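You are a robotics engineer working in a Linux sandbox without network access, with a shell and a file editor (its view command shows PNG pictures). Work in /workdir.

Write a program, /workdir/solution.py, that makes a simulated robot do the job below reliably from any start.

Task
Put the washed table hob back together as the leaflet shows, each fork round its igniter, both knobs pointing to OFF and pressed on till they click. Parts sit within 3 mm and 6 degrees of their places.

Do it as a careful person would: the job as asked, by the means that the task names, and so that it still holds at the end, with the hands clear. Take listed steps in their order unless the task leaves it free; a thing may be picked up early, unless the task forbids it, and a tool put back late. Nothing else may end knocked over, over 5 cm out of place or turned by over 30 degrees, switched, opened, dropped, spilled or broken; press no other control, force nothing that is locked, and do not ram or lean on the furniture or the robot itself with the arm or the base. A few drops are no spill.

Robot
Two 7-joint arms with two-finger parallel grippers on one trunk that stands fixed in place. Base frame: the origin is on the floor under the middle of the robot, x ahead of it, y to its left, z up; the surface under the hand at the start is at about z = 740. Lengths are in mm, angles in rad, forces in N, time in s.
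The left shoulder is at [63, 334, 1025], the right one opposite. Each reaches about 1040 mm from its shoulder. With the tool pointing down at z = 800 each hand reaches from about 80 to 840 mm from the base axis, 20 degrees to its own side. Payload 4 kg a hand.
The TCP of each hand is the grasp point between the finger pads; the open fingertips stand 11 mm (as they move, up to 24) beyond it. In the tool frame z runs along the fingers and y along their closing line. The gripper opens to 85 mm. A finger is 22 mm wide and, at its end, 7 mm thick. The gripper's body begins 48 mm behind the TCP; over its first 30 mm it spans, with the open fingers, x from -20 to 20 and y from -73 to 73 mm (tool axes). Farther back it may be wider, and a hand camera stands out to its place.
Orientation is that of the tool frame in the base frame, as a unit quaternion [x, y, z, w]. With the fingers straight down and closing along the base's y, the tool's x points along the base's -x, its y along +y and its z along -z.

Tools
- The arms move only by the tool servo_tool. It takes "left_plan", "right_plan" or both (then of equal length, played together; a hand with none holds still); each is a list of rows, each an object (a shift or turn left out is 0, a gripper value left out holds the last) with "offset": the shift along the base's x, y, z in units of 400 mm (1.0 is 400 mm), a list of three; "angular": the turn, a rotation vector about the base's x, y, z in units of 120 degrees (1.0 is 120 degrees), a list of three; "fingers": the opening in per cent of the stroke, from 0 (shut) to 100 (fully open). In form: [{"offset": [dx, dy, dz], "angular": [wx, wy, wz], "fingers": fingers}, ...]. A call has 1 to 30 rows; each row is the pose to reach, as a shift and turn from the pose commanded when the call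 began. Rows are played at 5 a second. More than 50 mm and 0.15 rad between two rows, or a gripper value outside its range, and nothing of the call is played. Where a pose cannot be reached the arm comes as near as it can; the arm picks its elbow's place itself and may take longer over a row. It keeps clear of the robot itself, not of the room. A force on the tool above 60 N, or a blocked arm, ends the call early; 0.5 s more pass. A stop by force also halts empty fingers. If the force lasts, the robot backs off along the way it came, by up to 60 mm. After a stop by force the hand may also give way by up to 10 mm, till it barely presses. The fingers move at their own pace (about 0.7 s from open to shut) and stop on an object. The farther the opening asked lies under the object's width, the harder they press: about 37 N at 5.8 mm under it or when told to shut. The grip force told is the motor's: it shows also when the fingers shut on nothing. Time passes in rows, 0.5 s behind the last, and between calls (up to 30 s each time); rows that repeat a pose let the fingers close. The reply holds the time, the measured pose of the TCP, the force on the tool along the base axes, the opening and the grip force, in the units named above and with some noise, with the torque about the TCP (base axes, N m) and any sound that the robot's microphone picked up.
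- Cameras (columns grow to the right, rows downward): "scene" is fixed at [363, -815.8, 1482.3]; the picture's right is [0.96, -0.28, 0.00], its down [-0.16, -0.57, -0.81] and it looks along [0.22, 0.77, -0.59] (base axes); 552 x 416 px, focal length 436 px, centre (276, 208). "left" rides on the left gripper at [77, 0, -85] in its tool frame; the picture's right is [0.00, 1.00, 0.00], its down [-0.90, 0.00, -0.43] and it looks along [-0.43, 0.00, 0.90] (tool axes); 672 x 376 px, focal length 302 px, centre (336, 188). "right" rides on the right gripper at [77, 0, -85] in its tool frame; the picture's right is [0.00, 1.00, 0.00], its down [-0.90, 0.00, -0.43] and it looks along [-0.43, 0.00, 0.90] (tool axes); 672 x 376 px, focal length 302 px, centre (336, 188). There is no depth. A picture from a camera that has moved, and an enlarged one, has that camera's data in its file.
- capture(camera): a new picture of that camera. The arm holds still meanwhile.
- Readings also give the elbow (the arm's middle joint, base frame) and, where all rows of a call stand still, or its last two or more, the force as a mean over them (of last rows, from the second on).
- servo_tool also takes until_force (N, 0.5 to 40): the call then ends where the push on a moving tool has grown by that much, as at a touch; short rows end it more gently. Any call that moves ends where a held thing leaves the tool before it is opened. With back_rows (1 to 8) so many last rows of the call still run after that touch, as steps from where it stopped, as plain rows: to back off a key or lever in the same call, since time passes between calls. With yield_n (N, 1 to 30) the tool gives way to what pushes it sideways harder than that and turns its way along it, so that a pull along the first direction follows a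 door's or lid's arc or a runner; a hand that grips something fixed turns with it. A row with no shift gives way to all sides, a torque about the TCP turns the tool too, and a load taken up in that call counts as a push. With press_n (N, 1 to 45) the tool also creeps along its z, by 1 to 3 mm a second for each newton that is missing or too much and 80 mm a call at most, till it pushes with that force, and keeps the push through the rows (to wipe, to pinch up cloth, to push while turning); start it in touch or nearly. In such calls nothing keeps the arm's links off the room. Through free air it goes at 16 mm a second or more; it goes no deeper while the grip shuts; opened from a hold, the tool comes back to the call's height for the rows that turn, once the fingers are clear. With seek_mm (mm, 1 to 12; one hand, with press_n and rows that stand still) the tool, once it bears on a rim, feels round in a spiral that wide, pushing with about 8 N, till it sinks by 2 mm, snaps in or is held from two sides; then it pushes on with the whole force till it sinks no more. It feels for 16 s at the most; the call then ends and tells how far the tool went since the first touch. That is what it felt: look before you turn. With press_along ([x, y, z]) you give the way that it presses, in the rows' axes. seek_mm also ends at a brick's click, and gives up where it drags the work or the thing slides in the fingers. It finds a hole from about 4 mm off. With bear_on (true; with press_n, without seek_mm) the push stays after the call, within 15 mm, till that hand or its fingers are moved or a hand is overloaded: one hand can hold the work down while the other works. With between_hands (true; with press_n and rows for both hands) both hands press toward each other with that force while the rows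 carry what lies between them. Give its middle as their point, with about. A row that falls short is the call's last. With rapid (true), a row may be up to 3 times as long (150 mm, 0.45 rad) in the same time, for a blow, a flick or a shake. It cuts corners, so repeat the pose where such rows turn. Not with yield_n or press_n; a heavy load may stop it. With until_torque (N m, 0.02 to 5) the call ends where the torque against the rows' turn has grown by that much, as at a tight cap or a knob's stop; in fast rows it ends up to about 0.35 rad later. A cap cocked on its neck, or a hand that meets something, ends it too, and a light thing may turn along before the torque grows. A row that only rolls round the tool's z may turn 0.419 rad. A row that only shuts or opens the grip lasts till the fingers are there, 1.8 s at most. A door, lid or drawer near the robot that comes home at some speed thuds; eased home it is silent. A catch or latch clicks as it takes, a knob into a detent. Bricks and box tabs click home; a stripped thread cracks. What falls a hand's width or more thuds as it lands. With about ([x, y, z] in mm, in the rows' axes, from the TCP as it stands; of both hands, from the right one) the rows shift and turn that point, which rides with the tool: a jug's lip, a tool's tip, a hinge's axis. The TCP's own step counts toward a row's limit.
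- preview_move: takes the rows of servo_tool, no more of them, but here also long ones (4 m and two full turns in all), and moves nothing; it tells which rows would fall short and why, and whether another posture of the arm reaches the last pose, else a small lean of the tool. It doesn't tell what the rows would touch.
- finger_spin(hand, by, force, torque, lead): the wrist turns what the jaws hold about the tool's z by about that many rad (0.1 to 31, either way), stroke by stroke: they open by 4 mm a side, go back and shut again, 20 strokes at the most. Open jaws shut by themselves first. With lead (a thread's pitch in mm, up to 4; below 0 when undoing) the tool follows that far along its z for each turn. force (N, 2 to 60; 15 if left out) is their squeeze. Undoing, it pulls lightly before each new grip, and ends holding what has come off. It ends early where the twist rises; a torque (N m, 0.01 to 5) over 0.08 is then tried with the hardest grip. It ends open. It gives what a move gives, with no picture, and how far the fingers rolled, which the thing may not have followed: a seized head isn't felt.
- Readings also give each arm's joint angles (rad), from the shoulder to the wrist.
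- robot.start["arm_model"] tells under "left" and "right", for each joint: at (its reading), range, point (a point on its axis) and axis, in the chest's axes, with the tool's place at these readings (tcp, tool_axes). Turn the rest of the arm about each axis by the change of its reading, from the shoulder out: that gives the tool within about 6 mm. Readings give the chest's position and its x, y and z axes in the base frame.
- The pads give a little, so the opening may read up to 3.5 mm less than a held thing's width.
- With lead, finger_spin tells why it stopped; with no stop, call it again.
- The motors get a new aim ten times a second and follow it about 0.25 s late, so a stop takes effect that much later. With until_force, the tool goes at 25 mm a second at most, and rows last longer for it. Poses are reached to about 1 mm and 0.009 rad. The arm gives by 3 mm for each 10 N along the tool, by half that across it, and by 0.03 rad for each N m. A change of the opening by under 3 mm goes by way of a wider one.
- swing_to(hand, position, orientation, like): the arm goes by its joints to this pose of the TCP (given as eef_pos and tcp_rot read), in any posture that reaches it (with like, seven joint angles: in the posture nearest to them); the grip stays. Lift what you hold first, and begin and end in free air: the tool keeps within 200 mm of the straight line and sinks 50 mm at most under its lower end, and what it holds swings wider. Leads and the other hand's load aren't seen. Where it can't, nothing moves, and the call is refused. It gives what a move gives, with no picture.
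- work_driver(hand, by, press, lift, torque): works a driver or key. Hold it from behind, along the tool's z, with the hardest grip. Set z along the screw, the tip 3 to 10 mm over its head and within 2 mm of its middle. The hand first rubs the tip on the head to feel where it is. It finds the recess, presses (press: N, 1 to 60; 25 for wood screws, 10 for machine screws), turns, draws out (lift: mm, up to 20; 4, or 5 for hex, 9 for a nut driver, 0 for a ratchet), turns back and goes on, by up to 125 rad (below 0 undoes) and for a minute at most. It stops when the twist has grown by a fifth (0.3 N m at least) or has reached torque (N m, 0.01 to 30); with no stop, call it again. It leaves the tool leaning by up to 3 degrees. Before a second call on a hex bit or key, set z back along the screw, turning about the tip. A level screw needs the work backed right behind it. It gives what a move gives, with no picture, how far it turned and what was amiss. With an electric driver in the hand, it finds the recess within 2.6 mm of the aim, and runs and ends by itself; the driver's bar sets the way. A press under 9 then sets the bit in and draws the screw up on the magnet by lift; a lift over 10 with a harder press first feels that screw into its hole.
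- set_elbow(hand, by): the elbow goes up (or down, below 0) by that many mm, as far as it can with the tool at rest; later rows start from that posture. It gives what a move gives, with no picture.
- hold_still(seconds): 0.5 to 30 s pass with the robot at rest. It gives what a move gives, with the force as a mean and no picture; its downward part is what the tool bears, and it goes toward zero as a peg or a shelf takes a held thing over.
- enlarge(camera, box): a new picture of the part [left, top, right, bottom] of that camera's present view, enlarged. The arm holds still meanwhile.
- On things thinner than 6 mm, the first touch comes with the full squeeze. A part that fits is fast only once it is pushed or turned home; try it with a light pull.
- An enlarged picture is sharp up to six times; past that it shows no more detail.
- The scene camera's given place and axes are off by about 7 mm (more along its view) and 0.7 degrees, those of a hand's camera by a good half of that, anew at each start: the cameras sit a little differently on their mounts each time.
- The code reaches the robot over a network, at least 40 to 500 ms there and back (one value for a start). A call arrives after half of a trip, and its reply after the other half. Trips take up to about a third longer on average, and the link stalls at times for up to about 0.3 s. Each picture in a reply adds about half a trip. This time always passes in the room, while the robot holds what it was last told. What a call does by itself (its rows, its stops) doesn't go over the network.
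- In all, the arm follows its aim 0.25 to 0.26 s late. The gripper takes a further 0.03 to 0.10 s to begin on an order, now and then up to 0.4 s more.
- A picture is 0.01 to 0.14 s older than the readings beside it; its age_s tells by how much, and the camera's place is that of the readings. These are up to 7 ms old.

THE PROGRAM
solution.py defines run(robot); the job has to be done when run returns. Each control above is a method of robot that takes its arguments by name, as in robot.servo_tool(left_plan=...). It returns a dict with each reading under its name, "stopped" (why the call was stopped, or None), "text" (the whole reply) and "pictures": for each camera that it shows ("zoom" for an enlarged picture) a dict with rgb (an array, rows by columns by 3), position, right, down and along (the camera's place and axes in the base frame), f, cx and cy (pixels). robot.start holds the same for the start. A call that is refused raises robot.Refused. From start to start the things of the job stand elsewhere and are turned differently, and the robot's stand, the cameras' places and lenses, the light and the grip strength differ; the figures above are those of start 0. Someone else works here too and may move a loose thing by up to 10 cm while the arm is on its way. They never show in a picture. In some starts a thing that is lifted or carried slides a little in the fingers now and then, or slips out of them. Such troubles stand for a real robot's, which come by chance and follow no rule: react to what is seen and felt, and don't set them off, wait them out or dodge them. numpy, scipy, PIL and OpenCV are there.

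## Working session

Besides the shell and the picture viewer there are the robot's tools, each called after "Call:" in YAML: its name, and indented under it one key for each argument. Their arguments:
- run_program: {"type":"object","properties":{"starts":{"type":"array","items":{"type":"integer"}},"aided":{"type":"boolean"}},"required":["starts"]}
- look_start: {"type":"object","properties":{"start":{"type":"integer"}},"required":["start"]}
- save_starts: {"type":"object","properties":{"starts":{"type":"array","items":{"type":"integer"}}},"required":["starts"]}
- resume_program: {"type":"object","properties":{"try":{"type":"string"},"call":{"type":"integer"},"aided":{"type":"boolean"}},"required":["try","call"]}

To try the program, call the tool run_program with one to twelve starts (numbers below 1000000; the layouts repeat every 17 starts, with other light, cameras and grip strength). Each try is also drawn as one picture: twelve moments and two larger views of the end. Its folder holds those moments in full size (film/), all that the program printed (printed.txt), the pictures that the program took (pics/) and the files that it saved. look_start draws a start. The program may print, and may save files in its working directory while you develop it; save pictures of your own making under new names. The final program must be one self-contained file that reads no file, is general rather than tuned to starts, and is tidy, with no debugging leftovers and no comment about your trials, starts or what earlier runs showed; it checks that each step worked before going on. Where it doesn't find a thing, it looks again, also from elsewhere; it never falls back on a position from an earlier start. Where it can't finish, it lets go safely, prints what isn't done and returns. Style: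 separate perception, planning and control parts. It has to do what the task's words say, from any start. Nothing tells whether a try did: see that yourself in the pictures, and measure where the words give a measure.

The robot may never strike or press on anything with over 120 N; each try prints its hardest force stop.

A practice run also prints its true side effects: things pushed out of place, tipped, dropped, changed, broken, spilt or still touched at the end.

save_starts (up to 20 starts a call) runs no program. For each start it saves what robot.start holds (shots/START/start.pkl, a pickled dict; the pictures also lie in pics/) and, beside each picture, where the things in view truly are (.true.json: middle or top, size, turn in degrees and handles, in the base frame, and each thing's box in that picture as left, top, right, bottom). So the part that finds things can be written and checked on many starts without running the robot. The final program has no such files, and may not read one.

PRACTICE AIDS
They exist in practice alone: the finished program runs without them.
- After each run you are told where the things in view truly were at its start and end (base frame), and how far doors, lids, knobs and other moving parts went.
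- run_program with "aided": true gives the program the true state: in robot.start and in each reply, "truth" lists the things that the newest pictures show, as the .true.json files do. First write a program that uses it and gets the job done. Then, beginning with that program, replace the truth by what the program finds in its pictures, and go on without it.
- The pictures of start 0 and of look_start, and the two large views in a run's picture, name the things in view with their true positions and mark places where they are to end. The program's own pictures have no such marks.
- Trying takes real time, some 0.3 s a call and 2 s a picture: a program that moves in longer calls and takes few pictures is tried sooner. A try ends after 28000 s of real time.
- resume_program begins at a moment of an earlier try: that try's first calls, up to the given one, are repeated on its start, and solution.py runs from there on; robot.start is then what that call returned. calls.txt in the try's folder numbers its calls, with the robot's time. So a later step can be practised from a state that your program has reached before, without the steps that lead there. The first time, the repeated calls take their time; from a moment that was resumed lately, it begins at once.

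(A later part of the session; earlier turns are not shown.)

```bash
cd /workdir && cat src/d_planning.py src/e_control.py
```

```text
# ======================================================================================
# Planning: which arm takes a part in which grip, and the way through the air
# ======================================================================================

SHOULDERS = {'left': np.array([60.0, 330.0, 1025.0]), 'right': np.array([60.0, -330.0, 1025.0])}
UPPER_ARM, FOREARM, WRIST_TO_TCP = 421.0, 314.0, 309.5


def hand_pose(position, yaw=0.0, lean=0.0, roll=0.0):
    """The tool pointing down, with its camera toward `yaw` and its fingertips leaning that way by `lean`."""
    turn = Rotation.from_euler('ZYX', [yaw, -lean, roll], degrees=True)
    return pose(position, rotation=turn.as_matrix() * (1, -1, -1))


def bearing(side, position):
    offset = np.asarray(position) - SHOULDERS[side]
    return np.degrees(np.arctan2(offset[..., 1], offset[..., 0]))


def excess(value, limit, scale):
    return (np.maximum(value - limit, 0) / scale) ** 2


def posture_cost(side, tools, rise=50.0):
    """How awkward these tool poses, and those up to `rise` above them, are for the arm. Infinite out of reach."""
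    fingers = tools[:, :3, 2]
    wrist = tools[:, :3, 3] - WRIST_TO_TCP * fingers - SHOULDERS[side]
    near, far = np.linalg.norm(wrist, axis=1), np.linalg.norm(wrist + (0, 0, rise), axis=1)
    outward = wrist * (1, 1, 0) / np.linalg.norm(wrist[:, :2], axis=1, keepdims=True)
    sideways = np.cross((0, 0, 1), outward)
    opening = np.arccos(np.clip((UPPER_ARM ** 2 + near ** 2 - FOREARM ** 2) / (2 * UPPER_ARM * near), -1, 1))
    elevation = (np.arcsin(wrist[:, 2] / near) + opening)[:, None]
    forearm = (wrist - UPPER_ARM * (np.cos(elevation) * outward + np.sin(elevation) * (0, 0, 1))) / FOREARM
    hinge = np.cross(forearm, fingers)
    bend = np.degrees(np.arcsin(np.clip((hinge * sideways).sum(1), -1, 1)))
    last_joint = np.degrees(np.abs(np.arctan2((hinge * tools[:, :3, 0]).sum(1), -(hinge * tools[:, :3, 1]).sum(1))))
    yaw = np.degrees(np.arctan2(tools[:, 1, 0], tools[:, 0, 0]))
    twist = np.maximum(last_joint, np.abs(wrap(yaw - bearing(side, tools[:, :3, 3]))))
    cost = excess(far, 695, 15) + excess(-near, -300, 25) + excess(-bend, -18, 10) + excess(twist, 120, 25) + (twist / 200) ** 2
    return np.where((far < 727) & (near > 255) & (bend > 3) & (twist < 166), cost, np.inf)


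def hand_points(width):
    """Points on the underside of the fingers, the gripper's body and the camera, in the tool frame."""
    tip, gap = fingertip_reach(width), width / 2
    points = [(x, side * (gap + y), tip - up) for x in np.linspace(-11, 11, 5) for side in (-1, 1)
              for y, up in ((0, 0), (7, 0), (12, 15), (15, 30), (23, 40), (30, 48))]
    for x_span, y_span, z in (((-20, 20), (-73, 73), -48), ((-58, -35), (-30, 30), -73), ((62, 95), (-18, 18), -68)):
        points += [(x, y, z) for x in np.linspace(*x_span, 4) for y in np.linspace(*y_span, int(np.ptp(y_span) / 11) + 1)]
    return np.array(points)


def underside_points(shape):
    """Points that fill the underside of a part, in its own frame."""
    radius = max(shape.radius, 40 if shape.kind == 'head' else 0)
    return np.vstack([circle(r, 0)[::3, :3] for r in np.linspace(radius, 5, int(radius / 15) + 1)])


def gaps(thing, points):
    """For each solid of a thing: how far beside it the points are, and how far above its top."""
    for kind, frame, size in thing.shape.solids:
        x, y, z = np.moveaxis(transform(inverse(thing.place @ frame), points), -1, 0)
        spans = [(np.hypot(x, y), *size[:2])] if kind == 'tube' else [(x, *size[:2]), (y, *size[2:4])]
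        yield np.sqrt(sum((value - np.clip(value, low, high)) ** 2 for value, low, high in spans)), z - size[-1]


def placed_points(tools, points):
    return np.einsum('nij,mj->nmi', tools[:, :3, :3], points) + tools[:, None, :3, 3]


def crowding_cost(tools, width, things):
    """How close the hand comes to the things when it is lowered to these poses. Infinite where it touches one."""
    points, cost = placed_points(tools, hand_points(width)), np.zeros(len(tools))
    for thing in things:
        if np.linalg.norm(tools[:, :2, 3] - thing.place[:2, 3], axis=1).min() < thing.shape.radius + 130:
            room = np.min([np.hypot(beside, np.maximum(above, 0)).min(1) for beside, above in gaps(thing, points)], axis=0)
            cost += np.where(room < 1.5, np.inf, excess(-room, -14, 6))
    return cost


def lift_needed(tools, points, things, margin):
    """How far each tool pose has to rise for the points on it to pass over the table and the things."""
    points = placed_points(tools, points)
    lift = TABLE_Z + margin - points[..., 2].min(1)
    for thing in things:
        for beside, above in gaps(thing, points):
            lift = np.maximum(lift, np.where(beside < margin, margin - above, -np.inf).max(1))
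    return np.maximum(lift, 0)


@dataclass(eq=False)
class Grip:
    tool: np.ndarray        # the tool's pose in the part's frame
    width: float            # the opening on the part
    cost: float


def grips(shape):
    """The ways to hold a part. The fingertips always stay above its underside."""
    def grip(point, yaw, width, lean=0, roll=0, cost=0.0):
        lowest_corner = 11 * np.sin(np.radians(abs(lean)))
        pad = 0 if shape is PAN else 4
        tool = hand_pose(np.add(point, (0, 0, lowest_corner + pad)), yaw, lean, roll) @ pose((0, 0, pad - fingertip_reach(width)))
        return Grip(tool, width, cost + (lean / 14) ** 2 * (2 if lean < 0 else 1))

    leans = (0, 5, 10, 15, 20)
    if shape is PAN:
        return [grip((59.6, 0, 0), -90 * side, 35.5, roll=4 * side) for side in (-1, 1)]
    if shape is SUPPORT:
        return [grip((68, 0, 37), 180, 6.6, lean) for lean in (*leans, 25, 30)]
    if shape is KNOB:
        return [grip((0, 0, 14.5), yaw, 11.9, lean) for yaw in (0, 180) for lean in (-20, -10, *leans, 25, 30)]
    if shape.kind == 'head':
        return [grip((0, 0, 6), yaw + skew, 2 * shape.radius, lean, cost=(skew / 40) ** 2)
                for yaw in (0, 180) for skew in (0, -15, 15, -30, 30) for lean in (-10, *leans)]
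    return [grip((0, 0, 2 if shape.kind == 'ring' else 4), 0, 2 * shape.radius, lean) for lean in leans]


APPROACH_GAP = {'pan': 11, 'head': 18, 'ring': 18, 'cover': 18, 'support': 22, 'knob': 18}
RELEASE_GAP = {'pan': 9, 'head': 12, 'ring': 12, 'cover': 12, 'support': 14, 'knob': 12}


@dataclass(eq=False)
class Transfer:
    side: str
    grip: Grip
    start: np.ndarray       # the part's pose where it is taken, turned so that the grip applies
    end: np.ndarray         # and where it is set down
    cost: float


class Planner:
    def __init__(self):
        self.failed = []    # (side, tool pose) of attempts that went wrong; others are tried first

    def best_turns(self, side, shape, place, gap, things, near=None):
        """For each grip: the cost and the pose of the best of the part's equivalent turns at this place."""
        choices = grips(shape)
        turns = np.array([place @ pose(yaw=yaw) for yaw in np.arange(0, 360, shape.period or 15)])
        tools = np.concatenate([turns @ grip.tool for grip in choices])
        cost = posture_cost(side, tools)
        usable = np.isfinite(cost)
        if usable.any():
            raised = pose((0, 0, 14 if shape is PAN else 0)) @ tools[usable]
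            cost[usable] += crowding_cost(raised, choices[0].width + gap, things)
        for failed_side, failed in self.failed:
            cost += 3 * (failed_side == side) * (self.difference(tools, failed) < 25)
        if near is not None:
            cost += np.minimum(self.difference(tools, near) / 15, 1.5) if near is not False else 1.5
        cost = cost.reshape(len(choices), -1)
        return cost.min(1), turns[cost.argmin(1)]

    @staticmethod
    def difference(tools, other):
        return (np.linalg.norm(tools[:, :3, 3] - other[:3, 3], axis=1)
                + 40 * np.linalg.norm(tools[:, :3, :3] - other[:3, :3], axis=(1, 2)))

    def direct(self, shape, start, end, things, hovering=None):
        """The best transfer in one grip, or None. `hovering` is a transfer for which an arm already waits."""
        best = None
        for side in SHOULDERS:
            near = hovering and (hovering.side == side and hovering.start @ hovering.grip.tool)
            taking, starts = self.best_turns(side, shape, start, APPROACH_GAP[shape.kind], things, near)
            if np.isfinite(taking).any():
                setting, ends = self.best_turns(side, shape, end, RELEASE_GAP[shape.kind], things)
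                for grip, cost, first, last in zip(grips(shape), taking + setting, starts, ends):
                    if cost + grip.cost < (best.cost if best else np.inf):
                        best = Transfer(side, grip, first, last, cost + grip.cost)
        return best

    def free_spots(self, shape, things):
        """Some spots on the table, apart from each other, with room for the part and the fingers."""
        spots = np.mgrid[340:620:20, -260:640:20, TABLE_Z:TABLE_Z + 1].reshape(3, -1).T
        room = np.min([beside for thing in things for beside, _ in gaps(thing, spots)], axis=0) - shape.radius
        room = np.minimum(room, spots[:, 0] - 270 - shape.radius)
        chosen = []
        for index in np.argsort(np.abs(spots[:, 1]) / 20 - np.minimum(room, 45)):
            if room[index] > 12 and all(np.linalg.norm(spots[index] - spot) > 90 for spot in chosen):
                chosen.append(spots[index])
        return chosen[:8]

    def route(self, shape, start, end, things, hovering=None):
        """The next transfer toward the end: straight there, or first to a spot from which it goes better.

        Gives the transfer, or None, and whether it is the last one.
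        """
        best = self.direct(shape, start, end, things, hovering)
        total, last = best.cost if best else np.inf, True
        if total > DETOUR_COST:
            yaws = np.arange(0, shape.period, 45) if shape.period > 45 else [0]
            for spot, yaw in itertools.product(self.free_spots(shape, things), yaws):
                second = self.direct(shape, pose(spot, yaw), end, things)
                if second and second.cost + DETOUR_COST < total:
                    first = self.direct(shape, start, pose(spot, yaw), things, hovering)
                    if first and first.cost + second.cost + DETOUR_COST < total:
                        best, total, last = first, first.cost + second.cost + DETOUR_COST, False
        return best, last


DETOUR_COST = 8.0


def polar(side, tool, twist_near=0.0):
    """A tool pose as bearing and distance from the shoulder, height, yaw against that bearing, lean and roll."""
    yaw, pitch, roll = Rotation.from_matrix(tool[:3, :3] * (1, -1, -1)).as_euler('ZYX', degrees=True)
    azimuth = bearing(side, tool[:3, 3])
    distance = np.linalg.norm((tool[:3, 3] - SHOULDERS[side])[:2])
    return np.array([azimuth, distance, tool[2, 3], twist_near + wrap(yaw - azimuth - twist_near), -pitch, roll])


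def from_polar(side, azimuth, distance, z, twist, lean, roll):
    return hand_pose(SHOULDERS[side] * (1, 1, 0) + distance * direction(azimuth) + (0, 0, z), azimuth + twist, lean, roll)


def air_path(side, start, twist, goal, points, things, floor, step):
    """Tool poses, one for each row, that lead over the things to the goal. `points` stay above `floor` on the way."""
    course = np.linspace(polar(side, start, twist), polar(side, goal), 41)
    tools = np.array([from_polar(side, *stop) for stop in course])
    from_ends = np.minimum(*(np.linalg.norm(tools[:, :2, 3] - end[:2, 3], axis=1) for end in (start, goal)))
    lift = np.maximum(lift_needed(tools, points, things, 12), floor - placed_points(tools, points)[..., 2].min(1) - excess(-from_ends, -40, 4))
    lift = ndimage.maximum_filter1d(lift + np.minimum(from_ends / 4, 10) * (lift > 0), 3)
    heights = course[:, 2] + lift
    heights = np.minimum(np.maximum.accumulate(heights), np.maximum.accumulate(heights[::-1])[::-1])
    course = np.vstack([course[0], np.c_[course[:, :2], heights, course[:, 3:]], course[-1]])
    tools = np.array([from_polar(side, *stop) for stop in course])
    turns = Rotation.from_matrix(tools[1:, :3, :3] @ tools[:-1, :3, :3].transpose(0, 2, 1)).magnitude()
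    shifts = np.linalg.norm(np.diff(tools[:, :3, 3], axis=0) * (1, 1, 1.6), axis=1)
    effort = np.r_[0, np.cumsum(np.maximum(shifts / step, turns / 0.135) + 1e-6)]
    marks = np.cumsum(np.r_[0.5, np.ones(int(effort[-1])), 0.5])
    stops = np.array([np.interp(marks / marks[-1] * effort[-1], effort, column) for column in course.T]).T
    return [from_polar(side, *stop) for stop in stops]


# ======================================================================================
# Control: one arm with its gripper and camera
# ======================================================================================

class Trouble(Exception):
    """A step did not go as it should."""


class Arm:
    def __init__(self, robot, side):
        self.robot, self.side = robot, side
        self.read(robot.start)
        picture = robot.start['pictures'][side]
        self.mount = inverse(self.tool) @ camera_pose(picture)
        self.correction = np.eye(4)
        self.views = [View(picture, self.tool, self.width, self.correction)]
        self.table = table_colour(self.views[0])
        self.parked = False

    def read(self, reply):
        self.tool = pose(reply[self.side + '_eef_pos'], rotation=Rotation.from_quat(reply[self.side + '_tcp_rot']).as_matrix())
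        self.width = reply[self.side + '_grip_width']
        self.force = np.array(reply[self.side + '_force'])
        last_joint = np.degrees(reply[self.side + '_joint angles'][6])
        self.twist = -last_joint if self.side == 'left' else last_joint
        self.heard = str(reply.get('heard') or '')

    def look(self):
        picture = self.robot.capture(camera=self.side)['pictures'][self.side]
        return View(picture, camera_pose(picture) @ inverse(self.mount), self.width, self.correction)

    def call(self, tools, width=None, **options):
        """Plays these tool poses, one to a row. Gives the reason if the call was stopped."""
        rows = []
        for tool in tools:
            turn = Rotation.from_matrix(tool[:3, :3] @ self.tool[:3, :3].T).as_rotvec(degrees=True)
            rows.append({'offset': ((tool - self.tool)[:3, 3] / 400).tolist(), 'angular': (turn / 120).tolist()})
        if width is not None:
            rows[0]['fingers'] = float(np.clip(width / 0.85, 0, 100))
        self.parked = False
        try:
            reply = self.robot.servo_tool(**{self.side + '_plan': rows}, **options)
        except self.robot.Refused as refusal:
            raise Trouble(f'a move was refused ({refusal})')
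        self.read(reply)
        return reply['stopped']

    def play(self, tools, width=None):
        """Plays any number of poses through free air, and comes to rest."""
        tools = [*tools, tools[-1]]
        while tools:
            turns = Rotation.from_matrix(np.array(tools[:30])[:, :3, :3] @ self.tool[:3, :3].T).magnitude()
            count = int(np.argmax(np.r_[turns > 2.9, True]))
            stopped = self.call(tools[:count], width)
            if stopped:
                raise Trouble(stopped)
            tools = tools[count:]
            if tools:
                tools = self.line_to(tools[0]) + tools[1:]

    def line_to(self, goal, step=40.0, start=None):
        start = self.tool if start is None else start
        motion = np.r_[(goal - start)[:3, 3], Rotation.from_matrix(goal[:3, :3] @ start[:3, :3].T).as_rotvec(degrees=True)]
        count = 1 + int(max(np.linalg.norm(motion[:3]) / step, np.linalg.norm(motion[3:]) / 8.2))
        return [nudged(start, motion * (index + 1) / count) for index in range(count)]

    def miss(self, goal):
        """By how many mm and degrees the tool misses a pose."""
        turn = Rotation.from_matrix(goal[:3, :3] @ self.tool[:3, :3].T).magnitude()
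        return np.linalg.norm((goal - self.tool)[:3, 3]), np.degrees(turn)

    def move(self, *goals, step=30.0, width=None):
        """Goes straight through these poses."""
        starts = (self.tool, *goals)
        self.play([tool for start, goal in zip(starts, goals) for tool in self.line_to(goal, step, start)], width)

    def settle(self, goal, within):
        """Corrects what is left of the way to a pose."""
        for _ in range(3):
            if apart(goal, self.tool) < within and self.miss(goal)[0] < 2.5 and self.miss(goal)[1] < 0.8:
                return
            self.move(goal)
        if self.miss(goal)[0] > 3 or self.miss(goal)[1] > 2:
            raise Trouble('the arm does not reach its pose')

    def travel(self, goal, things, load=None, width=None):
        """Goes to a pose over all things. `load` are points on a held part, in the tool frame."""
        points = np.vstack([hand_points(self.width), hand_points(width or self.width)] + ([] if load is None else [load]))
        step = 46 if load is None else 36
        self.play(air_path(self.side, self.tool, self.twist, goal, points, things, TABLE_Z + 72, step), width)
        if self.miss(goal)[0] > 8 or self.miss(goal)[1] > 3:
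            self.settle(goal, 3)

    def lower(self, goal, force):
        """Goes slowly toward a pose and stops at a touch. Tells whether it touched."""
        stopped = self.call(self.line_to(goal, 5)[:29] + [goal], until_force=force)
        if stopped and 'force' not in stopped:
            raise Trouble(stopped)
        return bool(stopped)

    def seek(self, force):
        """Feels round for the hole that the held part has just missed, and pushes it in."""
        self.call([self.tool] * 3, press_n=force, seek_mm=4, press_along=[0, 0, -1])

    def rise(self, height, step=25.0, width=None):
        self.move(pose((0, 0, height)) @ self.tool, step=step, width=width)

    def fingers(self, width):
        self.call([self.tool] * 2, width)
```

```bash
cd /workdir && cat src/f_job.py dev_tail.py
```

```text
# ======================================================================================
# The job
# ======================================================================================

@dataclass
class Step:
    """A step of the leaflet, done once for each burner."""
    shapes: dict            # the part's shape for each size of burner
    bases: tuple            # the kinds of things that it is centred on
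    height: float           # of its underside above the table when seated
    turn: float             # its heading against the hob's; None where that is free
    play: float             # how far from the middle of its bases it may sit
    push: float             # the force at which setting it down ends


def both(shape):
    return dict.fromkeys(BURNER_AT, shape)


LEAFLET = [Step(both(PAN), ('burner',), 50, None, 2.9, 5),
           Step(HEADS, ('burner',), 57, 180, 1.8, 7),
           Step(RINGS, ('head',), 76, None, 1.8, 7),
           Step(COVERS, ('ring',), 81, None, 2.0, 7),
           Step(both(SUPPORT), ('burner', 'pan'), 50, 45, 2.0, 10),
           Step(both(KNOB), ('spindle',), 52, 0, 1.8, 16)]


class Job:
    def __init__(self, robot):
        self.arms = {side: Arm(robot, side) for side in SHOULDERS}
        self.planner = Planner()
        self.parts = [Thing(shape) for step in LEAFLET for shape in step.shapes.values()]
        self.hob = []
        self.seated = {}    # (kind, size) -> the thing that is in its place on the hob

    def things(self, but=None):
        return [thing for thing in self.hob + self.parts if thing.place is not None and thing is not but]

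    def use(self, side):
        """Gives an arm, with the other one out of its way."""
        for arm in self.arms.values():
            if arm.side != side:
                self.park(arm)
        return self.arms[side]

    def park(self, arm):
        if not arm.parked:
            outward = np.sign(SHOULDERS[arm.side][1])
            arm.travel(hand_pose((350, 480 * outward, 990), 25 * outward), self.things())
            arm.parked = True

    def look_from(self, side, eye, yaw=0.0, lean=0.0):
        arm = self.use(side)
        goal = hand_pose(eye, yaw, lean) @ pose(-arm.mount[:3, 3])
        arm.travel(goal, self.things(), width=85)
        return arm.look()

    # ---- Finding things

    def loose_sightings(self, arm, view, level=TABLE_Z):
        """The parts in a view that are neither seated nor pictures on the leaflet behind the hob."""
        fixed = [thing for thing in self.things() if thing.fixed]
        sightings = []
        for fit in find_parts(view, arm.table, level, fixed):
            x, y, _ = transform(inverse(self.hob[0].place), fit.place[:3, 3])
            on_hob = -150 < x < 95 and abs(y) < 200
            behind = abs(y) < 250 and fit.place[0, 3] > self.hob[0].place[0, 3] + 170
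            taken = any(thing.shape is fit.shape and apart(thing.place, fit.place) < 25 for thing in fixed)
            if on_hob == (level > TABLE_Z) and not behind and not taken:
                sightings.append(fit)
        return sightings

    def assign(self, sightings):
        """Gives each part whose place is not known the best spot that no other part claims."""
        for part in self.parts:
            if part.place is None:
                free = [fit for fit in sightings if fit.shape is part.shape
                        and all(apart(fit.place, other.place) > 25 for other in self.things() if not other.fixed)]
                part.place = next(iter(best_spots(free, 1)), None)

    def survey(self):
        """Finds the hob and the parts, and how each camera sits on its mount."""
        for side, eye, lean in OVERVIEWS:
            if eye in FIRST_EYES or not self.hob:
                self.arms[side].views.append(self.look_from(side, eye, 0, lean))
                found = [place for arm in self.arms.values() for place in map(find_hob, arm.views[::-1]) if place is not None]
                self.hob = hob_things(found[0]) if found else []
        if not self.hob:
            raise Trouble('the hob was not found')
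        self.assign([fit for arm in self.arms.values() for view in arm.views for fit in self.loose_sightings(arm, view)])
        for side in ('right', 'left'):
            self.calibrate(self.arms[side])
        self.seated = dict(zip([(kind, size) for kind in ('burner', 'spindle') for size in BURNER_AT], self.hob[1:]))
        for part in self.parts:
            if part.place is None:
                self.search(part)

    def calibrate(self, arm):
        x, y, _ = self.hob[0].place[:3, 3]
        y = y + 100 if arm.side == 'left' else min(y - 100, 0)
        for shift in (0, -50, 50):
            yaw = bearing(arm.side, (x - 120, y + shift, 0))
            for back, aside, z, turn, lean in ((120, 0, 1040, 0, 35), (210, 80, 1010, 100, 0), (210, -80, 1010, -100, 0), (200, 0, 960, 0, 10)):
                arm.views.append(self.look_from(arm.side, (x - back, y + shift + aside, z), yaw + turn, lean))
            correction = calibrate(arm.views, self.things())
            if correction is not None:
                arm.correction, arm.views = correction, []
                return
        raise Trouble(f'the {arm.side} camera could not be calibrated')

    def search(self, part, near=None):
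        """Looks for a part: round the place where it was last, then over the whole table."""
        part.place, looks = None, []
        if near is not None:
            for (back, aside, z, turn, lean), side in itertools.product(NEAR_LOOKS, sorted(SHOULDERS, key=lambda side: self.arms[side].parked)):
                yaw = bearing(side, near[:3, 3]) + turn
                eye = np.r_[near[:2, 3], z] - back * direction(yaw) + aside * direction(yaw + 90)
                tool = hand_pose(eye, yaw, lean) @ pose(-self.arms[side].mount[:3, 3])
                if posture_cost(side, tool[None], 0)[0] < 8 and len(looks) < 3:
                    looks.append((side, eye, yaw, lean))
        for side, eye, yaw, lean in looks + [(side, eye, 0, lean) for side, eye, lean in OVERVIEWS]:
            view = self.look_from(side, eye, yaw, lean)
            for level in (TABLE_Z, TABLE_Z + HOB_TOP):
                self.assign(self.loose_sightings(self.arms[side], view, level))
                if part.place is not None:
                    return
        raise Trouble(f'the {part.shape.name} was not found')

    # ---- Moving one part

    def seat_pose(self, step, size):
        middle = np.mean([self.seated[kind, size].place[:2, 3] for kind in step.bases], axis=0)
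        return pose(np.r_[middle, TABLE_Z + step.height], heading(self.hob[0].place) + (step.turn or 0))

    def approach(self, part, seat):
        """Brings a hand over the part and confirms its place from there. Gives the transfer, and whether it is the last."""
        hovering = None
        for _ in range(5):
            transfer, last = self.planner.route(part.shape, part.place, seat, self.things(part), hovering)
            if transfer is None:
                raise Trouble(f'the {part.shape.name} cannot be brought to its place')
            arm, grasp = self.use(transfer.side), transfer.start @ transfer.grip.tool
            if hovering and hovering.side == transfer.side and Planner.difference(grasp[None], hovering.start @ hovering.grip.tool) < 30:
                return transfer, last
            over = pose((0, 0, part.shape.height + 38)) @ grasp
            arm.travel(over, self.things(), width=transfer.grip.width + APPROACH_GAP[part.shape.kind])
            view = arm.look()
            fit = fit_lying(view, part.shape, part.place, 12, [thing for thing in self.things(part) if thing.fixed])
            if quality(fit) > 0.72 and fit.cover > 0.4 and looks_like(view, part.shape, fit.place, arm.table):
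                part.place, hovering = fit.place, transfer
            else:
                self.search(part, part.place)
                hovering = None
        raise Trouble(f'the place of the {part.shape.name} could not be confirmed')

    def take(self, arm, part, transfer):
        """Grips the part and lifts it a little. Gives its pose in the tool frame."""
        shape, grip = part.shape, transfer.grip
        grasp = transfer.start @ grip.tool
        tips = transform(grasp, (0, 0, fingertip_reach(grip.width)))[2] - part.place[2, 3]
        entry = pose((0, 0, shape.height - tips + 8)) @ grasp
        arm.move(pose((0, 0, arm.tool[2, 3] - grasp[2, 3] - 10)) @ grasp, entry)
        arm.settle(entry, 1.0)
        arm.lower(pose((0, 0, -5 if shape is PAN else 0)) @ grasp, 3.5)
        if arm.tool[2, 3] - grasp[2, 3] > (4 if shape is PAN else 2.5):
            raise Trouble('the fingers met something on the way down')
        arm.fingers(0)
        held = inverse(arm.tool) @ transfer.start
        held[1, 3] = inverse(grip.tool)[1, 3]
        closed = arm.width
        self.check_grip(arm, grip.width, 3.5)
        arm.rise(20, step=10)
        self.check_grip(arm, closed, 1.5)
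        return held

    @staticmethod
    def check_grip(arm, width, tolerance):
        if abs(arm.width - width) > tolerance:
            raise Trouble(f'the fingers are {arm.width:.1f} mm apart instead of {width:.1f}')

    def carry(self, arm, part, held, end):
        """Carries the part to where the camera sees both it and its place. Gives that view and its pose in the tool frame."""
        back = 0 if part.shape in (PAN, SUPPORT) else 28
        goal = end @ inverse(held)
        goal = pose(-back * direction(heading(goal))) @ goal
        load = transform(held, underside_points(part.shape))
        points = np.vstack([load, hand_points(arm.width)])
        lift = lift_needed(np.array([goal, end @ inverse(held)]), points, self.things(), 12).max()
        closed = arm.width
        arm.travel(pose((0, 0, max(lift, 26))) @ goal, self.things(), load)
        self.check_grip(arm, closed, 2.5)
        view = arm.look()
        fit = fit_held(view, part.shape, view.tool @ held)
        if quality(fit) > 0.6:
            held = inverse(view.tool) @ fit.place
        return view, held

    def sight_bases(self, view, step, size, part):
        """Measures the things that the part is centred on, as this arm sees them."""
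        for kind in step.bases:
            base = self.seated[kind, size]
            fit = fit_lying(view, base.shape, base.place, 3, [*self.things(base), part], turned=False)
            if quality(fit) > 0.65 and fit.cover > 0.25:
                base.place = fit.place

    def set_down(self, arm, part, held, end, push):
        """Lowers the part into its place till it bears there."""
        goal = end @ inverse(held)
        entry = pose((0, 0, 15)) @ goal
        arm.move(pose((0, 0, arm.tool[2, 3] - goal[2, 3])) @ goal, entry)
        arm.settle(entry, 0.5)
        arm.lower(pose((0, 0, -2 - 0.35 * push)) @ goal, push)
        return arm.tool[2, 3] - goal[2, 3]

    def let_go(self, arm, shape):
        arm.fingers(arm.width + RELEASE_GAP[shape.kind])
        arm.rise(shape.height + 35)

    def inspect(self, arm, part, step, size):
        """Tells from a picture whether the part sits in its place."""
        view = arm.look()
        self.sight_bases(view, step, size, part)
        seat = self.seat_pose(step, size)
        fit = fit_lying(view, part.shape, part.place, 6, self.things(part), turned=step.turn is None)
        free = refine(view, part.shape, fit.place, LOOSE, others=self.things(part))
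        turn = 0 if step.turn is None else wrap(heading(fit.place) - heading(seat), part.shape.period)
        part.place = fit.place
        return (quality(fit) > 0.6 and apart(fit.place, seat) < step.play and abs(turn) < 4.5
                and abs(free.place[2, 3] - seat[2, 3]) < 3 and tilt(free.place) < 3)

    def bring(self, part, step, size):
        """One go at moving the part: to its seat, or to a spot on the way. Tells whether it is seated."""
        transfer, last = self.approach(part, self.seat_pose(step, size))
        arm = self.arms[transfer.side]
        try:
            held = self.take(arm, part, transfer)
            part.place, aim = None, self.seat_pose(step, size)
            view, held = self.carry(arm, part, held, transfer.end)
            end = transfer.end
            if last:
                self.sight_bases(view, step, size, Thing(part.shape, view.tool @ held))
                end = pose((self.seat_pose(step, size) - aim)[:3, 3]) @ end
            short = self.set_down(arm, part, held, end, step.push if last else 5)
            if last and short > 2.5 and part.shape is not PAN:
                arm.seek(step.push)
            self.let_go(arm, part.shape)
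        except Trouble as trouble:
            print(f'{part.shape.name}: {trouble}; looking again')
            self.planner.failed.append((arm.side, transfer.start @ transfer.grip.tool))
            near = arm.tool
            self.let_go(arm, part.shape)
            self.search(part, near)
            return False
        part.place = end
        return last and self.inspect(arm, part, step, size)

    def choose(self, step, sizes):
        """The part and the burner to do next in a step: those of the easiest pairing."""
        def effort(part, size):
            transfer = self.planner.direct(part.shape, part.place, self.seat_pose(step, size), self.things(part))
            return (transfer.cost if transfer else 30) + apart(part.place, self.seat_pose(step, size)) / 200

        loose = [part for part in self.parts if not part.fixed and part.shape in step.shapes.values()]
        pairings = [list(zip(parts, sizes)) for parts in itertools.permutations(loose, len(sizes))
                    if all(part.shape is step.shapes[size] for part, size in zip(parts, sizes))]
        return min(pairings, key=lambda pairs: sum(effort(*pair) for pair in pairs))[0]

    def assemble(self):
        self.survey()
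        for step in LEAFLET:
            sizes = list(BURNER_AT)
            while sizes:
                part, size = self.choose(step, sizes)
                if not any(self.bring(part, step, size) for _ in range(8)):
                    raise Trouble(f'the {part.shape.name} could not be seated')
                part.fixed, self.seated[part.shape.kind, size] = True, part
                sizes.remove(size)


FIRST_EYES = [(560, 380, 1160), (620, 380, 1160), (560, -180, 1160), (620, -180, 1160)]
OVERVIEWS = [('left', (560, 380, 1160), 0), ('left', (620, 380, 1160), 28), ('right', (560, -180, 1160), 0), ('right', (620, -180, 1160), 28),
             ('left', (620, 130, 1160), 28), ('left', (560, 100, 1130), 0), ('left', (620, 540, 1130), 20), ('right', (620, -50, 1130), 28)]
NEAR_LOOKS = [(0, 0, 1070, 0, 25), (-110, 0, 1060, 0, 0), (-110, 0, 1060, 90, 0), (-110, 0, 1060, -90, 0), (100, 0, 1060, 0, 38)]


def run(robot):
    job = Job(robot)
    try:
        job.assemble()
    except Trouble as trouble:
        print(f'Stopped: {trouble}.')
    for arm in job.arms.values():
        job.park(arm)
    undone = [part.shape.name for part in job.parts if not part.fixed]
    print('Not done: ' + ', '.join(undone) if undone else 'The hob is put together.')


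# ---------------- development only
import pickle as _pk, time as _tm, traceback as _tb
_LOG = []
class _Rec:
    def __init__(s, r): s._r = r; s.start = r.start; s.Refused = r.Refused; s.n = 0; s.t = 0; s.truth = {}
    def __getattr__(s, name):
        f = getattr(s._r, name)
        def g(**kw):
            r = f(**kw); s.n += 1; s.t = r.get('clock', s.t)
            rec = {k: v for k, v in r.items() if k not in ('pictures', 'text')}
            if 'pictures' in r and r['pictures']:
                rec['pictures'] = {c: dict(p, rgb=cv2.imencode('.png', p['rgb'])[1]) for c, p in r['pictures'].items()}
            _LOG.append(('call', s.n, name, kw, rec))
            opts = {k: v for k, v in kw.items() if not k.endswith('_plan')}
            if name == 'servo_tool' and (r.get('heard') or (r['stopped'] and 'until_force' not in opts) or 'press_n' in opts):
                print('     call', s.n, opts, 'stopped:', r['stopped'], 'heard:', r.get('heard'), r['text'][-400:] if 'press_n' in opts else '')
            return r
        return g
def _pp(p):
    return 'None' if p is None else '(%.1f %.1f %.1f h%.1f t%.1f)' % (*p[:3, 3], heading(p), tilt(p))
_R = [None]; _depth = [0]; _show = [False]
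def _wrapf(name):
    f = globals()[name]
    def g(view, shape, place, *a, **k):
        _depth[0] += 1
        try: r = f(view, shape, place, *a, **k)
        finally: _depth[0] -= 1
        if _depth[0] == 0 and _show[0]:
            d = (r.place - place)[:3, 3]; ax = view.tool[:3, :3] if name == 'fit_held' else np.eye(3)
            rv = Rotation.from_matrix(r.place[:3, :3] @ place[:3, :3].T).as_rotvec(degrees=True)
            print('   #%d %-9s %-17s q%.2f c%.2f d[%.1f %.1f %.1f] r[%.1f %.1f %.1f] %s' % (_R[0].n, name, shape.name, quality(r), r.cover, *(d @ ax), *(rv @ ax), _pp(r.place)))
            oth = k.get('others', a[1] if name == 'fit_lying' and len(a) > 1 else ())
            _LOG.append(('fit', _R[0].n, name, shape.name, place, r.place, r.score, view.tool, view.width, inverse(view.stated) @ view.camera, [(o.shape.name, o.place) for o in oth]))
        return r
    globals()[name] = g
for _n in ('fit_lying', 'fit_held', 'refine'): _wrapf(_n)
def _quiet(obj, name):
    f = getattr(obj, name)
    def g(*a, **k):
        old = _show[0]; _show[0] = False
        try: return f(*a, **k)
        finally: _show[0] = old
    setattr(obj, name, g)
_quiet(Job, 'survey'); _quiet(Job, 'search')
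def _after(obj, name, fn):
    f = getattr(obj, name)
    def g(*a, **k):
        r = f(*a, **k); fn(r, *a, **k); return r
    setattr(obj, name, g)
def _tr(r, job, part, seat):
    t, last = r; a = polar(t.side, t.start @ t.grip.tool); b = polar(t.side, t.end @ t.grip.tool)
    print('%.0fs %s %s last=%s cost %.1f lean %.0f from az%.0f d%.0f tw%.0f to az%.0f d%.0f tw%.0f' % (_R[0].t, part.shape.name, t.side, last, t.cost, a[4], a[0], a[1], a[3], b[0], b[1], b[3]))
_after(Job, 'approach', _tr)
_after(Job, 'take', lambda r, job, arm, part, t: print('   #%d took w%.1f F%s held-nominal %s' % (_R[0].n, arm.width, arm.force, (r - inverse(t.grip.tool))[:3, 3].round(1))))
_after(Job, 'set_down', lambda r, job, arm, part, held, end, *a: print('   #%d set_down short %.1f off %s F%s' % (_R[0].n, r, (arm.tool @ held - end)[:2, 3].round(1), arm.force)))
_after(Job, 'inspect', lambda r, job, arm, part, step, size: print('   => seated', r, 'off', (part.place - job.seat_pose(step, size))[:2, 3].round(1)))
_after(Job, 'search', lambda r, job, part, *a: print('   #%d search' % _R[0].n, part.shape.name, _pp(part.place)))
_after(Job, 'calibrate', lambda r, job, arm: print('%.0fs calib' % _R[0].t, arm.side, arm.correction[:3, 3].round(1), Rotation.from_matrix(arm.correction[:3, :3]).as_rotvec(degrees=True).round(2), _pp(job.hob[0].place)))
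_run = run
def run(robot):
    _LOG.clear(); _R[0] = _Rec(robot); _show[0] = True; t0 = _tm.time()
    _LOG.append(('start', {k: v for k, v in robot.start.items() if k != 'pictures'}, {c: dict(p, rgb=cv2.imencode('.png', p['rgb'])[1]) for c, p in robot.start['pictures'].items()}))
    try: _run(_R[0])
    except Exception: print(_tb.format_exc())
    finally:
        _pk.dump(_LOG, open('log.pkl', 'wb')); print('robot %.0fs real %.0fs calls %d' % (_R[0].t, _tm.time() - t0, _R[0].n))
```

```bash
cd /workdir && ls runs/017_start6 && cat runs/017_start6/printed.txt | cut -c1-170 | head -150
```

```text
calls.txt
film
film.png
log.pkl
pics
printed.txt
solution.py
51s calib right [-2.8  2.8 -3.1] [ 0.44 -0.35 -0.31] (652.2 94.4 740.0 h-3.6 t0.0)
75s calib left [ 5.2  2.1 -1.5] [-0.03 -0.12  0.34] (651.8 92.6 740.0 h-3.6 t0.0)
   #33 fit_lying drip pan          q1.09 c0.84 d[-0.1 -0.3 0.0] r[0.0 0.0 -0.0] (517.9 512.8 740.0 h-0.0 t0.0)
81s drip pan left last=True cost 2.1 lean -0 from az15 d490 tw-0 to az-18 d610 tw-0
   #37 took w35.8 F[-0.1  0.4 -1.7] held-nominal [0.4 0.  1.9]
   #39 fit_held  drip pan          q0.94 c0.59 d[-0.2 -0.9 0.2] r[0.0 -0.4 -0.0] (657.3 193.1 831.9 h-108.3 t0.5)
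   #39 fit_lying large burner      q1.02 c0.59 d[0.0 -0.8 0.0] r[0.0 0.0 -0.0] (658.2 193.6 790.0 h-3.6 t0.0)
   #44 set_down short 5.2 off [-0.4 -0.3] F[-0.5 -0.4 -0.2]
   #47 fit_lying large burner      q0.84 c0.91 d[0.3 0.1 0.0] r[0.0 0.0 -0.0] (658.4 193.7 790.0 h-3.6 t0.0)
   #47 fit_lying drip pan          q1.08 c0.84 d[0.3 -0.6 0.0] r[0.0 0.0 -0.0] (658.4 193.0 790.0 h-108.6 t0.0)
   #47 refine    drip pan          q1.12 c0.84 d[-0.0 0.1 -0.4] r[0.4 0.2 0.0] (658.4 193.1 789.6 h-108.6 t0.4)
   => seated True off [-0.  -0.7]
   #49 fit_lying drip pan          q1.13 c0.84 d[0.3 -0.9 0.0] r[0.0 0.0 0.0] (379.8 -195.1 740.0 h0.0 t0.0)
103s drip pan left last=True cost 0.7 lean -0 from az-64 d616 tw4 to az-35 d676 tw1
   #53 took w35.9 F[ 0.9 -0.6 -0.9] held-nominal [0.1 0.  1.9]
   #55 fit_held  drip pan          q0.92 c0.58 d[-1.3 -1.0 0.3] r[-0.2 -0.2 -0.0] (645.4 -9.1 830.7 h-123.9 t0.2)
   #55 fit_lying small burner      q1.10 c0.53 d[-0.3 -0.7 0.0] r[0.0 0.0 -0.0] (645.2 -9.9 790.0 h-3.6 t0.0)
   #60 set_down short 4.9 off [-0.5 -0.3] F[-0.4 -0.2  0. ]
   #63 fit_lying small burner      q0.90 c0.93 d[0.2 -0.4 0.0] r[0.0 0.0 -0.0] (645.4 -10.3 790.0 h-3.6 t0.0)
   #63 fit_lying drip pan          q1.03 c0.83 d[-1.0 0.1 0.0] r[0.0 0.0 0.0] (644.2 -9.7 790.0 h-123.6 t0.0)
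   #63 refine    drip pan          q1.07 c0.83 d[0.1 0.3 -0.4] r[-0.3 0.2 -0.0] (644.3 -9.4 789.6 h-123.6 t0.4)
   => seated True off [-1.2  0.6]
   #65 fit_lying large burner head q0.93 c1.00 d[0.1 -0.1 0.0] r[0.0 0.0 3.9] (357.8 362.8 740.0 h145.7 t0.0)
126s large burner head left last=True cost 0.9 lean -0 from az6 d300 tw-41 to az-13 d614 tw9
   #69 took w58.0 F[ 0.2 -0.5 -1.6] held-nominal [1.1 0.  0.7]
   #71 fit_held  large burner head q0.77 c0.90 d[-2.0 -0.8 0.7] r[-0.1 0.1 -0.4] (628.0 193.4 831.3 h177.0 t0.2)
   #71 fit_lying large burner      q0.93 c0.84 d[-0.5 0.2 0.0] r[0.0 0.0 -0.0] (658.0 193.9 790.0 h-3.6 t0.0)
   #73 set_down short -0.8 off [-0.4  1.3] F[0.2 0.3 0.3]
   #76 fit_lying large burner      q0.86 c0.47 d[0.7 0.5 0.0] r[0.0 0.0 -0.0] (658.7 194.4 790.0 h-3.6 t0.0)
   #76 fit_lying large burner head q1.09 c1.00 d[0.6 -0.4 0.0] r[0.0 0.0 -0.1] (658.5 193.5 797.0 h176.4 t0.0)
   #76 refine    large burner head q1.08 c1.00 d[0.2 -0.0 -0.0] r[-0.0 -0.6 0.0] (658.7 193.5 797.0 h176.4 t0.6)
   => seated True off [-0.2 -0.9]
   #79 fit_lying small burner head q1.24 c1.00 d[-0.2 0.7 0.0] r[0.0 0.0 0.2] (438.0 -4.2 740.0 h78.7 t0.0)
149s small burner head right last=True cost 2.1 lean 5 from az41 d498 tw8 to az29 d668 tw118
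   #83 took w45.6 F[ 0.   0.4 -0.7] held-nominal [0.4 0.  0. ]
   #85 fit_held  small burner head q0.88 c0.90 d[-0.9 0.6 -0.0] r[0.5 0.2 0.2] (669.5 -26.1 831.2 h176.3 t0.3)
   #85 fit_lying small burner      q0.95 c0.86 d[-0.0 2.4 0.0] r[0.0 0.0 -0.0] (645.4 -7.8 790.0 h-3.6 t0.0)
   #87 set_down short -0.0 off [ 0.2 -0.1] F[-0.7 -0.7  6.4]
   #90 fit_lying small burner      q0.85 c0.63 d[-0.5 0.5 0.0] r[0.0 0.0 -0.0] (644.9 -7.4 790.0 h-3.6 t0.0)
   #90 fit_lying small burner head q0.97 c1.00 d[-0.8 -0.4 0.0] r[0.0 0.0 0.1] (644.6 -8.2 797.0 h176.6 t0.0)
   #90 refine    small burner head q1.02 c1.00 d[-0.9 0.5 2.0] r[-0.1 0.4 0.1] (643.8 -7.7 799.0 h176.7 t0.5)
   => seated True off [-0.3 -0.9]
   #94 fit_lying large flame ring  q0.99 c1.00 d[0.0 -0.2 0.0] r[0.0 0.0 7.0] (388.1 199.3 740.0 h15.9 t0.0)
176s large flame ring left last=True cost 1.4 lean -0 from az-22 d353 tw8 to az-13 d614 tw-6
   #99 took w57.8 F[-0.4 -1.  -0.7] held-nominal [-0.2  0.  -0.5]
   #101 fit_held  large flame ring  q1.01 c0.91 d[-1.0 -0.8 -0.2] r[-0.0 -0.4 -0.1] (630.8 201.4 841.0 h-18.3 t0.7)
   #101 fit_lying large burner head q0.89 c0.79 d[0.1 -0.1 0.0] r[0.0 0.0 -1.3] (658.7 193.4 797.0 h175.1 t0.0)
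   #104 set_down short 0.4 off [0.6 1.3] F[0.2 0.6 0.6]
   #107 fit_lying large burner head q1.10 c0.58 d[0.1 -0.0 0.0] r[0.0 0.0 0.0] (658.8 193.4 797.0 h175.1 t0.0)
   #107 fit_lying large flame ring  q1.08 c0.94 d[0.8 -0.8 0.0] r[0.0 0.0 0.2] (659.5 192.6 816.0 h-18.3 t0.0)
   #107 refine    large flame ring  q1.08 c0.90 d[-0.1 0.2 -0.5] r[0.6 -0.4 -0.2] (659.3 192.8 815.5 h-18.6 t0.7)
   => seated True off [ 0.7 -0.7]
   #110 fit_lying small flame ring  q1.02 c1.00 d[-0.1 1.0 0.0] r[0.0 0.0 19.6] (389.3 115.2 740.0 h18.9 t0.0)
201s small flame ring right last=True cost 1.1 lean 5 from az53 d552 tw5 to az29 d666 tw8
   #114 took w45.5 F[-0.4  0.   0. ] held-nominal [-0.8  0.  -0.3]
   #116 fit_held  small flame ring  q0.96 c0.91 d[-0.2 0.7 -0.7] r[0.3 -0.7 0.1] (621.9 -23.8 842.6 h36.3 t0.8)
   #116 fit_lying small burner head q0.97 c0.82 d[-0.2 -0.4 0.0] r[0.0 0.0 0.2] (644.4 -8.6 797.0 h176.8 t0.0)
   #121 set_down short 0.8 off [0.6 0.7] F[-0.1  0.3 -0.4]
   #124 fit_lying small burner head q0.96 c0.63 d[-0.1 0.3 0.0] r[0.0 0.0 0.2] (644.4 -8.3 797.0 h177.0 t0.0)
   #124 fit_lying small flame ring  q1.03 c0.95 d[-0.0 1.5 0.0] r[0.0 0.0 1.0] (644.4 -7.1 816.0 h37.4 t0.0)
   #124 refine    small flame ring  q1.07 c0.89 d[-0.3 -0.3 -1.0] r[-0.0 0.1 -0.1] (644.1 -7.4 815.0 h37.4 t0.1)
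   => seated True off [0.1 1.1]
   #127 fit_lying large flame cover q0.77 c1.00 d[-0.3 -1.0 0.0] r[0.0 0.0 -0.0] (287.5 82.2 740.0 h-0.0 t0.0)
227s large flame cover left last=True cost 1.2 lean -0 from az-47 d336 tw2 to az-13 d615 tw-6
   #131 took w60.1 F[-0.4  0.9 -2.2] held-nominal [-0.3  0.   1.1]
   #133 fit_held  large flame cover q0.89 c0.77 d[-0.9 -0.5 -0.4] r[-0.0 -2.9 -0.0] (632.4 199.9 846.6 h-18.5 t2.8)
   #133 fit_lying large flame ring  q1.00 c0.70 d[-0.1 0.1 0.0] r[0.0 0.0 -0.3] (659.3 192.7 816.0 h-18.6 t0.0)
   #138 set_down short 0.5 off [1.3 0.4] F[-0.5  0.  -2.3]
   #141 fit_lying large flame ring  q0.00 c0.04 d[-1.5 0.3 0.0] r[0.0 0.0 -0.0] (657.9 193.0 816.0 h-18.6 t0.0)
   #141 fit_lying large flame cover q0.76 c1.00 d[0.5 -0.7 0.0] r[0.0 0.0 -0.0] (659.9 192.0 821.0 h-18.6 t0.0)
   #141 refine    large flame cover q0.97 c1.00 d[-1.0 0.3 -1.4] r[-0.0 -0.8 0.0] (658.9 192.3 819.6 h-18.6 t0.8)
   => seated True off [ 0.5 -0.7]
   #144 fit_lying small flame cover q0.88 c1.00 d[-0.9 -0.5 0.0] r[0.0 0.0 -0.0] (346.0 -44.3 740.0 h-0.0 t0.0)
253s small flame cover right last=True cost 1.3 lean -0 from az45 d404 tw0 to az29 d668 tw13
   #148 took w47.5 F[ 0.4 -0.8 -1. ] held-nominal [-1.  0. -0.]
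   #150 fit_held  small flame cover q0.88 c0.70 d[-0.1 0.7 -0.3] r[0.0 -0.1 -0.0] (622.8 -25.8 846.4 h41.6 t0.1)
   #150 fit_lying small flame ring  q0.86 c0.87 d[-0.2 -0.3 0.0] r[0.0 0.0 0.1] (644.2 -7.4 816.0 h37.5 t0.0)
   #155 set_down short 0.4 off [0.5 0.2] F[-1.4 -1.7  4.8]
   #158 fit_lying small flame ring  q0.00 c0.04 d[-1.8 -1.6 0.0] r[0.0 0.0 0.0] (642.4 -9.0 816.0 h37.5 t0.0)
   #158 fit_lying small flame cover q0.85 c1.00 d[-0.2 0.8 0.0] r[0.0 0.0 -0.0] (644.0 -6.6 821.0 h41.4 t0.0)
   #158 refine    small flame cover q0.97 c1.00 d[-0.4 -0.4 -0.9] r[0.7 -0.6 -0.0] (643.6 -7.0 820.1 h41.4 t0.9)
   => seated True off [-0.2  0.8]
   #161 fit_lying pan support       q1.02 c0.66 d[0.2 -0.6 0.0] r[0.0 0.0 -0.3] (702.4 432.7 740.0 h45.4 t0.0)
279s pan support left last=True cost 0.1 lean -0 from az5 d597 tw40 to az-9 d560 tw-40
   #165 took w6.6 F[-1.  -0.2 -3.5] held-nominal [-0.3  0.   1.1]
   #167 fit_held  pan support       q0.96 c0.53 d[-0.0 -0.7 -0.6] r[0.1 -0.2 0.1] (660.1 193.0 847.1 h131.5 t0.1)
   #167 fit_lying large burner      q0.94 c0.36 d[-0.7 0.0 0.0] r[0.0 0.0 0.0] (658.0 194.4 790.0 h-3.6 t0.0)
   #167 fit_lying drip pan          q0.99 c0.66 d[0.2 0.1 0.0] r[0.0 0.0 -0.0] (658.6 193.1 790.0 h-108.6 t0.0)
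   #171 set_down short 0.6 off [ 1.  -0.2] F[-1.3  0.6 -3.6]
   #174 fit_lying large burner      q1.02 c0.40 d[-0.0 -0.2 0.0] r[0.0 0.0 0.0] (658.0 194.3 790.0 h-3.6 t0.0)
   #174 fit_lying drip pan          q1.11 c0.68 d[-0.2 -0.1 0.0] r[0.0 0.0 -0.0] (658.4 193.0 790.0 h-108.6 t0.0)
   #174 fit_lying pan support       q1.10 c0.48 d[0.5 -1.9 0.0] r[0.0 0.0 0.1] (658.8 191.9 790.0 h131.6 t0.0)
   #174 refine    pan support       q1.10 c0.49 d[-0.0 0.0 0.2] r[-0.0 0.1 0.0] (658.8 191.9 790.2 h131.6 t0.1)
   => seated True off [ 0.6 -1.8]
   #177 fit_lying pan support       q0.93 c0.80 d[-1.3 -0.3 0.0] r[0.0 0.0 -0.0] (832.2 -260.3 740.0 h58.1 t0.0)
306s pan support right last=True cost 0.7 lean 10 from az9 d720 tw-41 to az27 d598 tw14
   #182 took w6.6 F[-0.6 -0.2 -3.4] held-nominal [0.1 0.  0.3]
   #184 fit_held  pan support       q0.99 c0.58 d[-0.0 0.4 -0.5] r[-0.5 -0.4 -0.2] (643.7 -8.7 848.5 h-138.8 t0.4)
   #184 fit_lying small burner      q0.85 c0.54 d[-1.3 -2.2 0.0] r[0.0 0.0 -0.0] (643.6 -9.5 790.0 h-3.6 t0.0)
   #184 fit_lying drip pan          q1.22 c0.79 d[0.3 0.8 0.0] r[0.0 0.0 -0.0] (644.6 -9.0 790.0 h-123.6 t0.0)
   #187 set_down short 1.1 off [ 0.5 -0.2] F[-0.5 -0.2 -2.1]
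   #190 fit_lying small burner      q0.94 c0.54 d[2.0 1.8 0.0] r[0.0 0.0 -0.0] (645.6 -7.7 790.0 h-3.6 t0.0)
   #190 fit_lying drip pan          q1.24 c0.86 d[0.1 0.1 0.0] r[0.0 0.0 -0.0] (644.6 -8.9 790.0 h-123.6 t0.0)
   #190 fit_lying pan support       q1.03 c0.64 d[0.6 0.3 0.0] r[0.0 0.0 -0.0] (644.7 -8.9 790.0 h-138.6 t0.0)
   #190 refine    pan support       q1.05 c0.61 d[0.0 0.1 -0.3] r[0.2 0.1 -0.0] (644.7 -8.8 789.7 h-138.6 t0.2)
   => seated True off [-0.4 -0.6]
   #192 fit_lying hob knob          q1.07 c1.00 d[-0.4 1.2 0.0] r[0.0 0.0 0.9] (593.0 -212.1 740.0 h84.7 t0.0)
327s hob knob right last=True cost 0.9 lean -0 from az12 d546 tw72 to az45 d668 tw-48
   #196 took w12.2 F[ 0.1 -0.1  0.3] held-nominal [-0.5  0.   0.3]
   #198 fit_held  hob knob          q1.23 c0.59 d[-1.4 0.7 2.0] r[0.5 0.8 0.1] (504.9 142.0 815.3 h-3.6 t1.0)
   #198 fit_lying spindle           q0.94 c1.00 d[-0.4 1.0 0.0] r[0.0 0.0 -0.5] (534.1 141.0 790.0 h-4.1 t0.0)
   #200 set_down short 9.0 off [-0.6 -0.1] F[-0.8 -0.9  0.6]
     call 201 {'press_n': 16, 'seek_mm': 4, 'press_along': [0, 0, -1]} stopped: stopped in row 3 (right hand): it sank and bears again, or is held from two sides; the com
right joints allow a turn about the tool's z of: [2.269, -4.363]
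the right tool went since the first touch: [-0.7, -0.9, -0.8]
chest position: [-0.1, -0.0, 1024.8]
chest axes: [[1.0, 0.0, 0.0], [0.0, 1.0, 0.0], [0.0, 0.0, 1.0]]
heard: snap
stopped in row 3 (right hand): it sank and bears again, or is held from two sides; the commanded pose is now the measured one
   #204 fit_lying spindle           q0.00 c0.29 d[0.0 0.0 0.0] r[0.0 0.0 0.0] (534.1 141.0 790.0 h-4.1 t0.0)
   #204 fit_lying hob knob          q1.10 c1.00 d[-0.5 -0.3 0.0] r[0.0 0.0 -0.0] (533.7 140.8 792.0 h-3.6 t0.0)
   #204 refine    hob knob          q1.10 c1.00 d[0.2 0.1 0.6] r[0.4 0.6 0.2] (533.9 140.9 792.6 h-3.3 t0.7)
   => seated True off [-0.5 -0.3]
   #207 fit_lying hob knob          q1.03 c1.00 d[-0.2 -0.0 0.0] r[0.0 0.0 1.0] (439.2 353.9 740.0 h170.3 t0.0)
355s hob knob left last=True cost 3.1 lean -0 from az4 d380 tw-13 to az-30 d542 tw-154
   #211 took w11.6 F[0.2 0.8 0.1] held-nominal [-0.3  0.   0.5]
   #214 fit_held  hob knob          q1.07 c0.52 d[-1.0 -0.5 0.5] r[-0.8 0.4 0.0] (558.8 58.4 860.7 h-3.3 t0.8)
   #214 fit_lying spindle           q0.89 c1.00 d[0.2 -0.3 0.0] r[0.0 0.0 3.8] (529.8 59.8 790.0 h0.2 t0.0)
     call 217 {'until_force': 16} stopped: None heard: snap 
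   #217 set_down short 0.1 off [0.7 0.1] F[-4.4  1.8 11.7]
   #220 fit_lying spindle           q0.00 c0.00 d[0.0 0.0 0.0] r[0.0 0.0 0.0] (529.8 59.8 790.0 h0.2 t0.0)
   #220 fit_lying hob knob          q1.18 c1.00 d[0.0 0.2 0.0] r[0.0 0.0 0.6] (529.9 60.0 792.0 h-2.9 t0.0)
   #220 refine    hob knob          q1.19 c1.00 d[0.6 0.0 -1.2] r[0.2 -1.0 0.1] (530.5 60.0 790.8 h-2.8 t1.0)
   => seated True off [0.  0.2]
The hob is put together.
robot 383s real 413s calls 222
```

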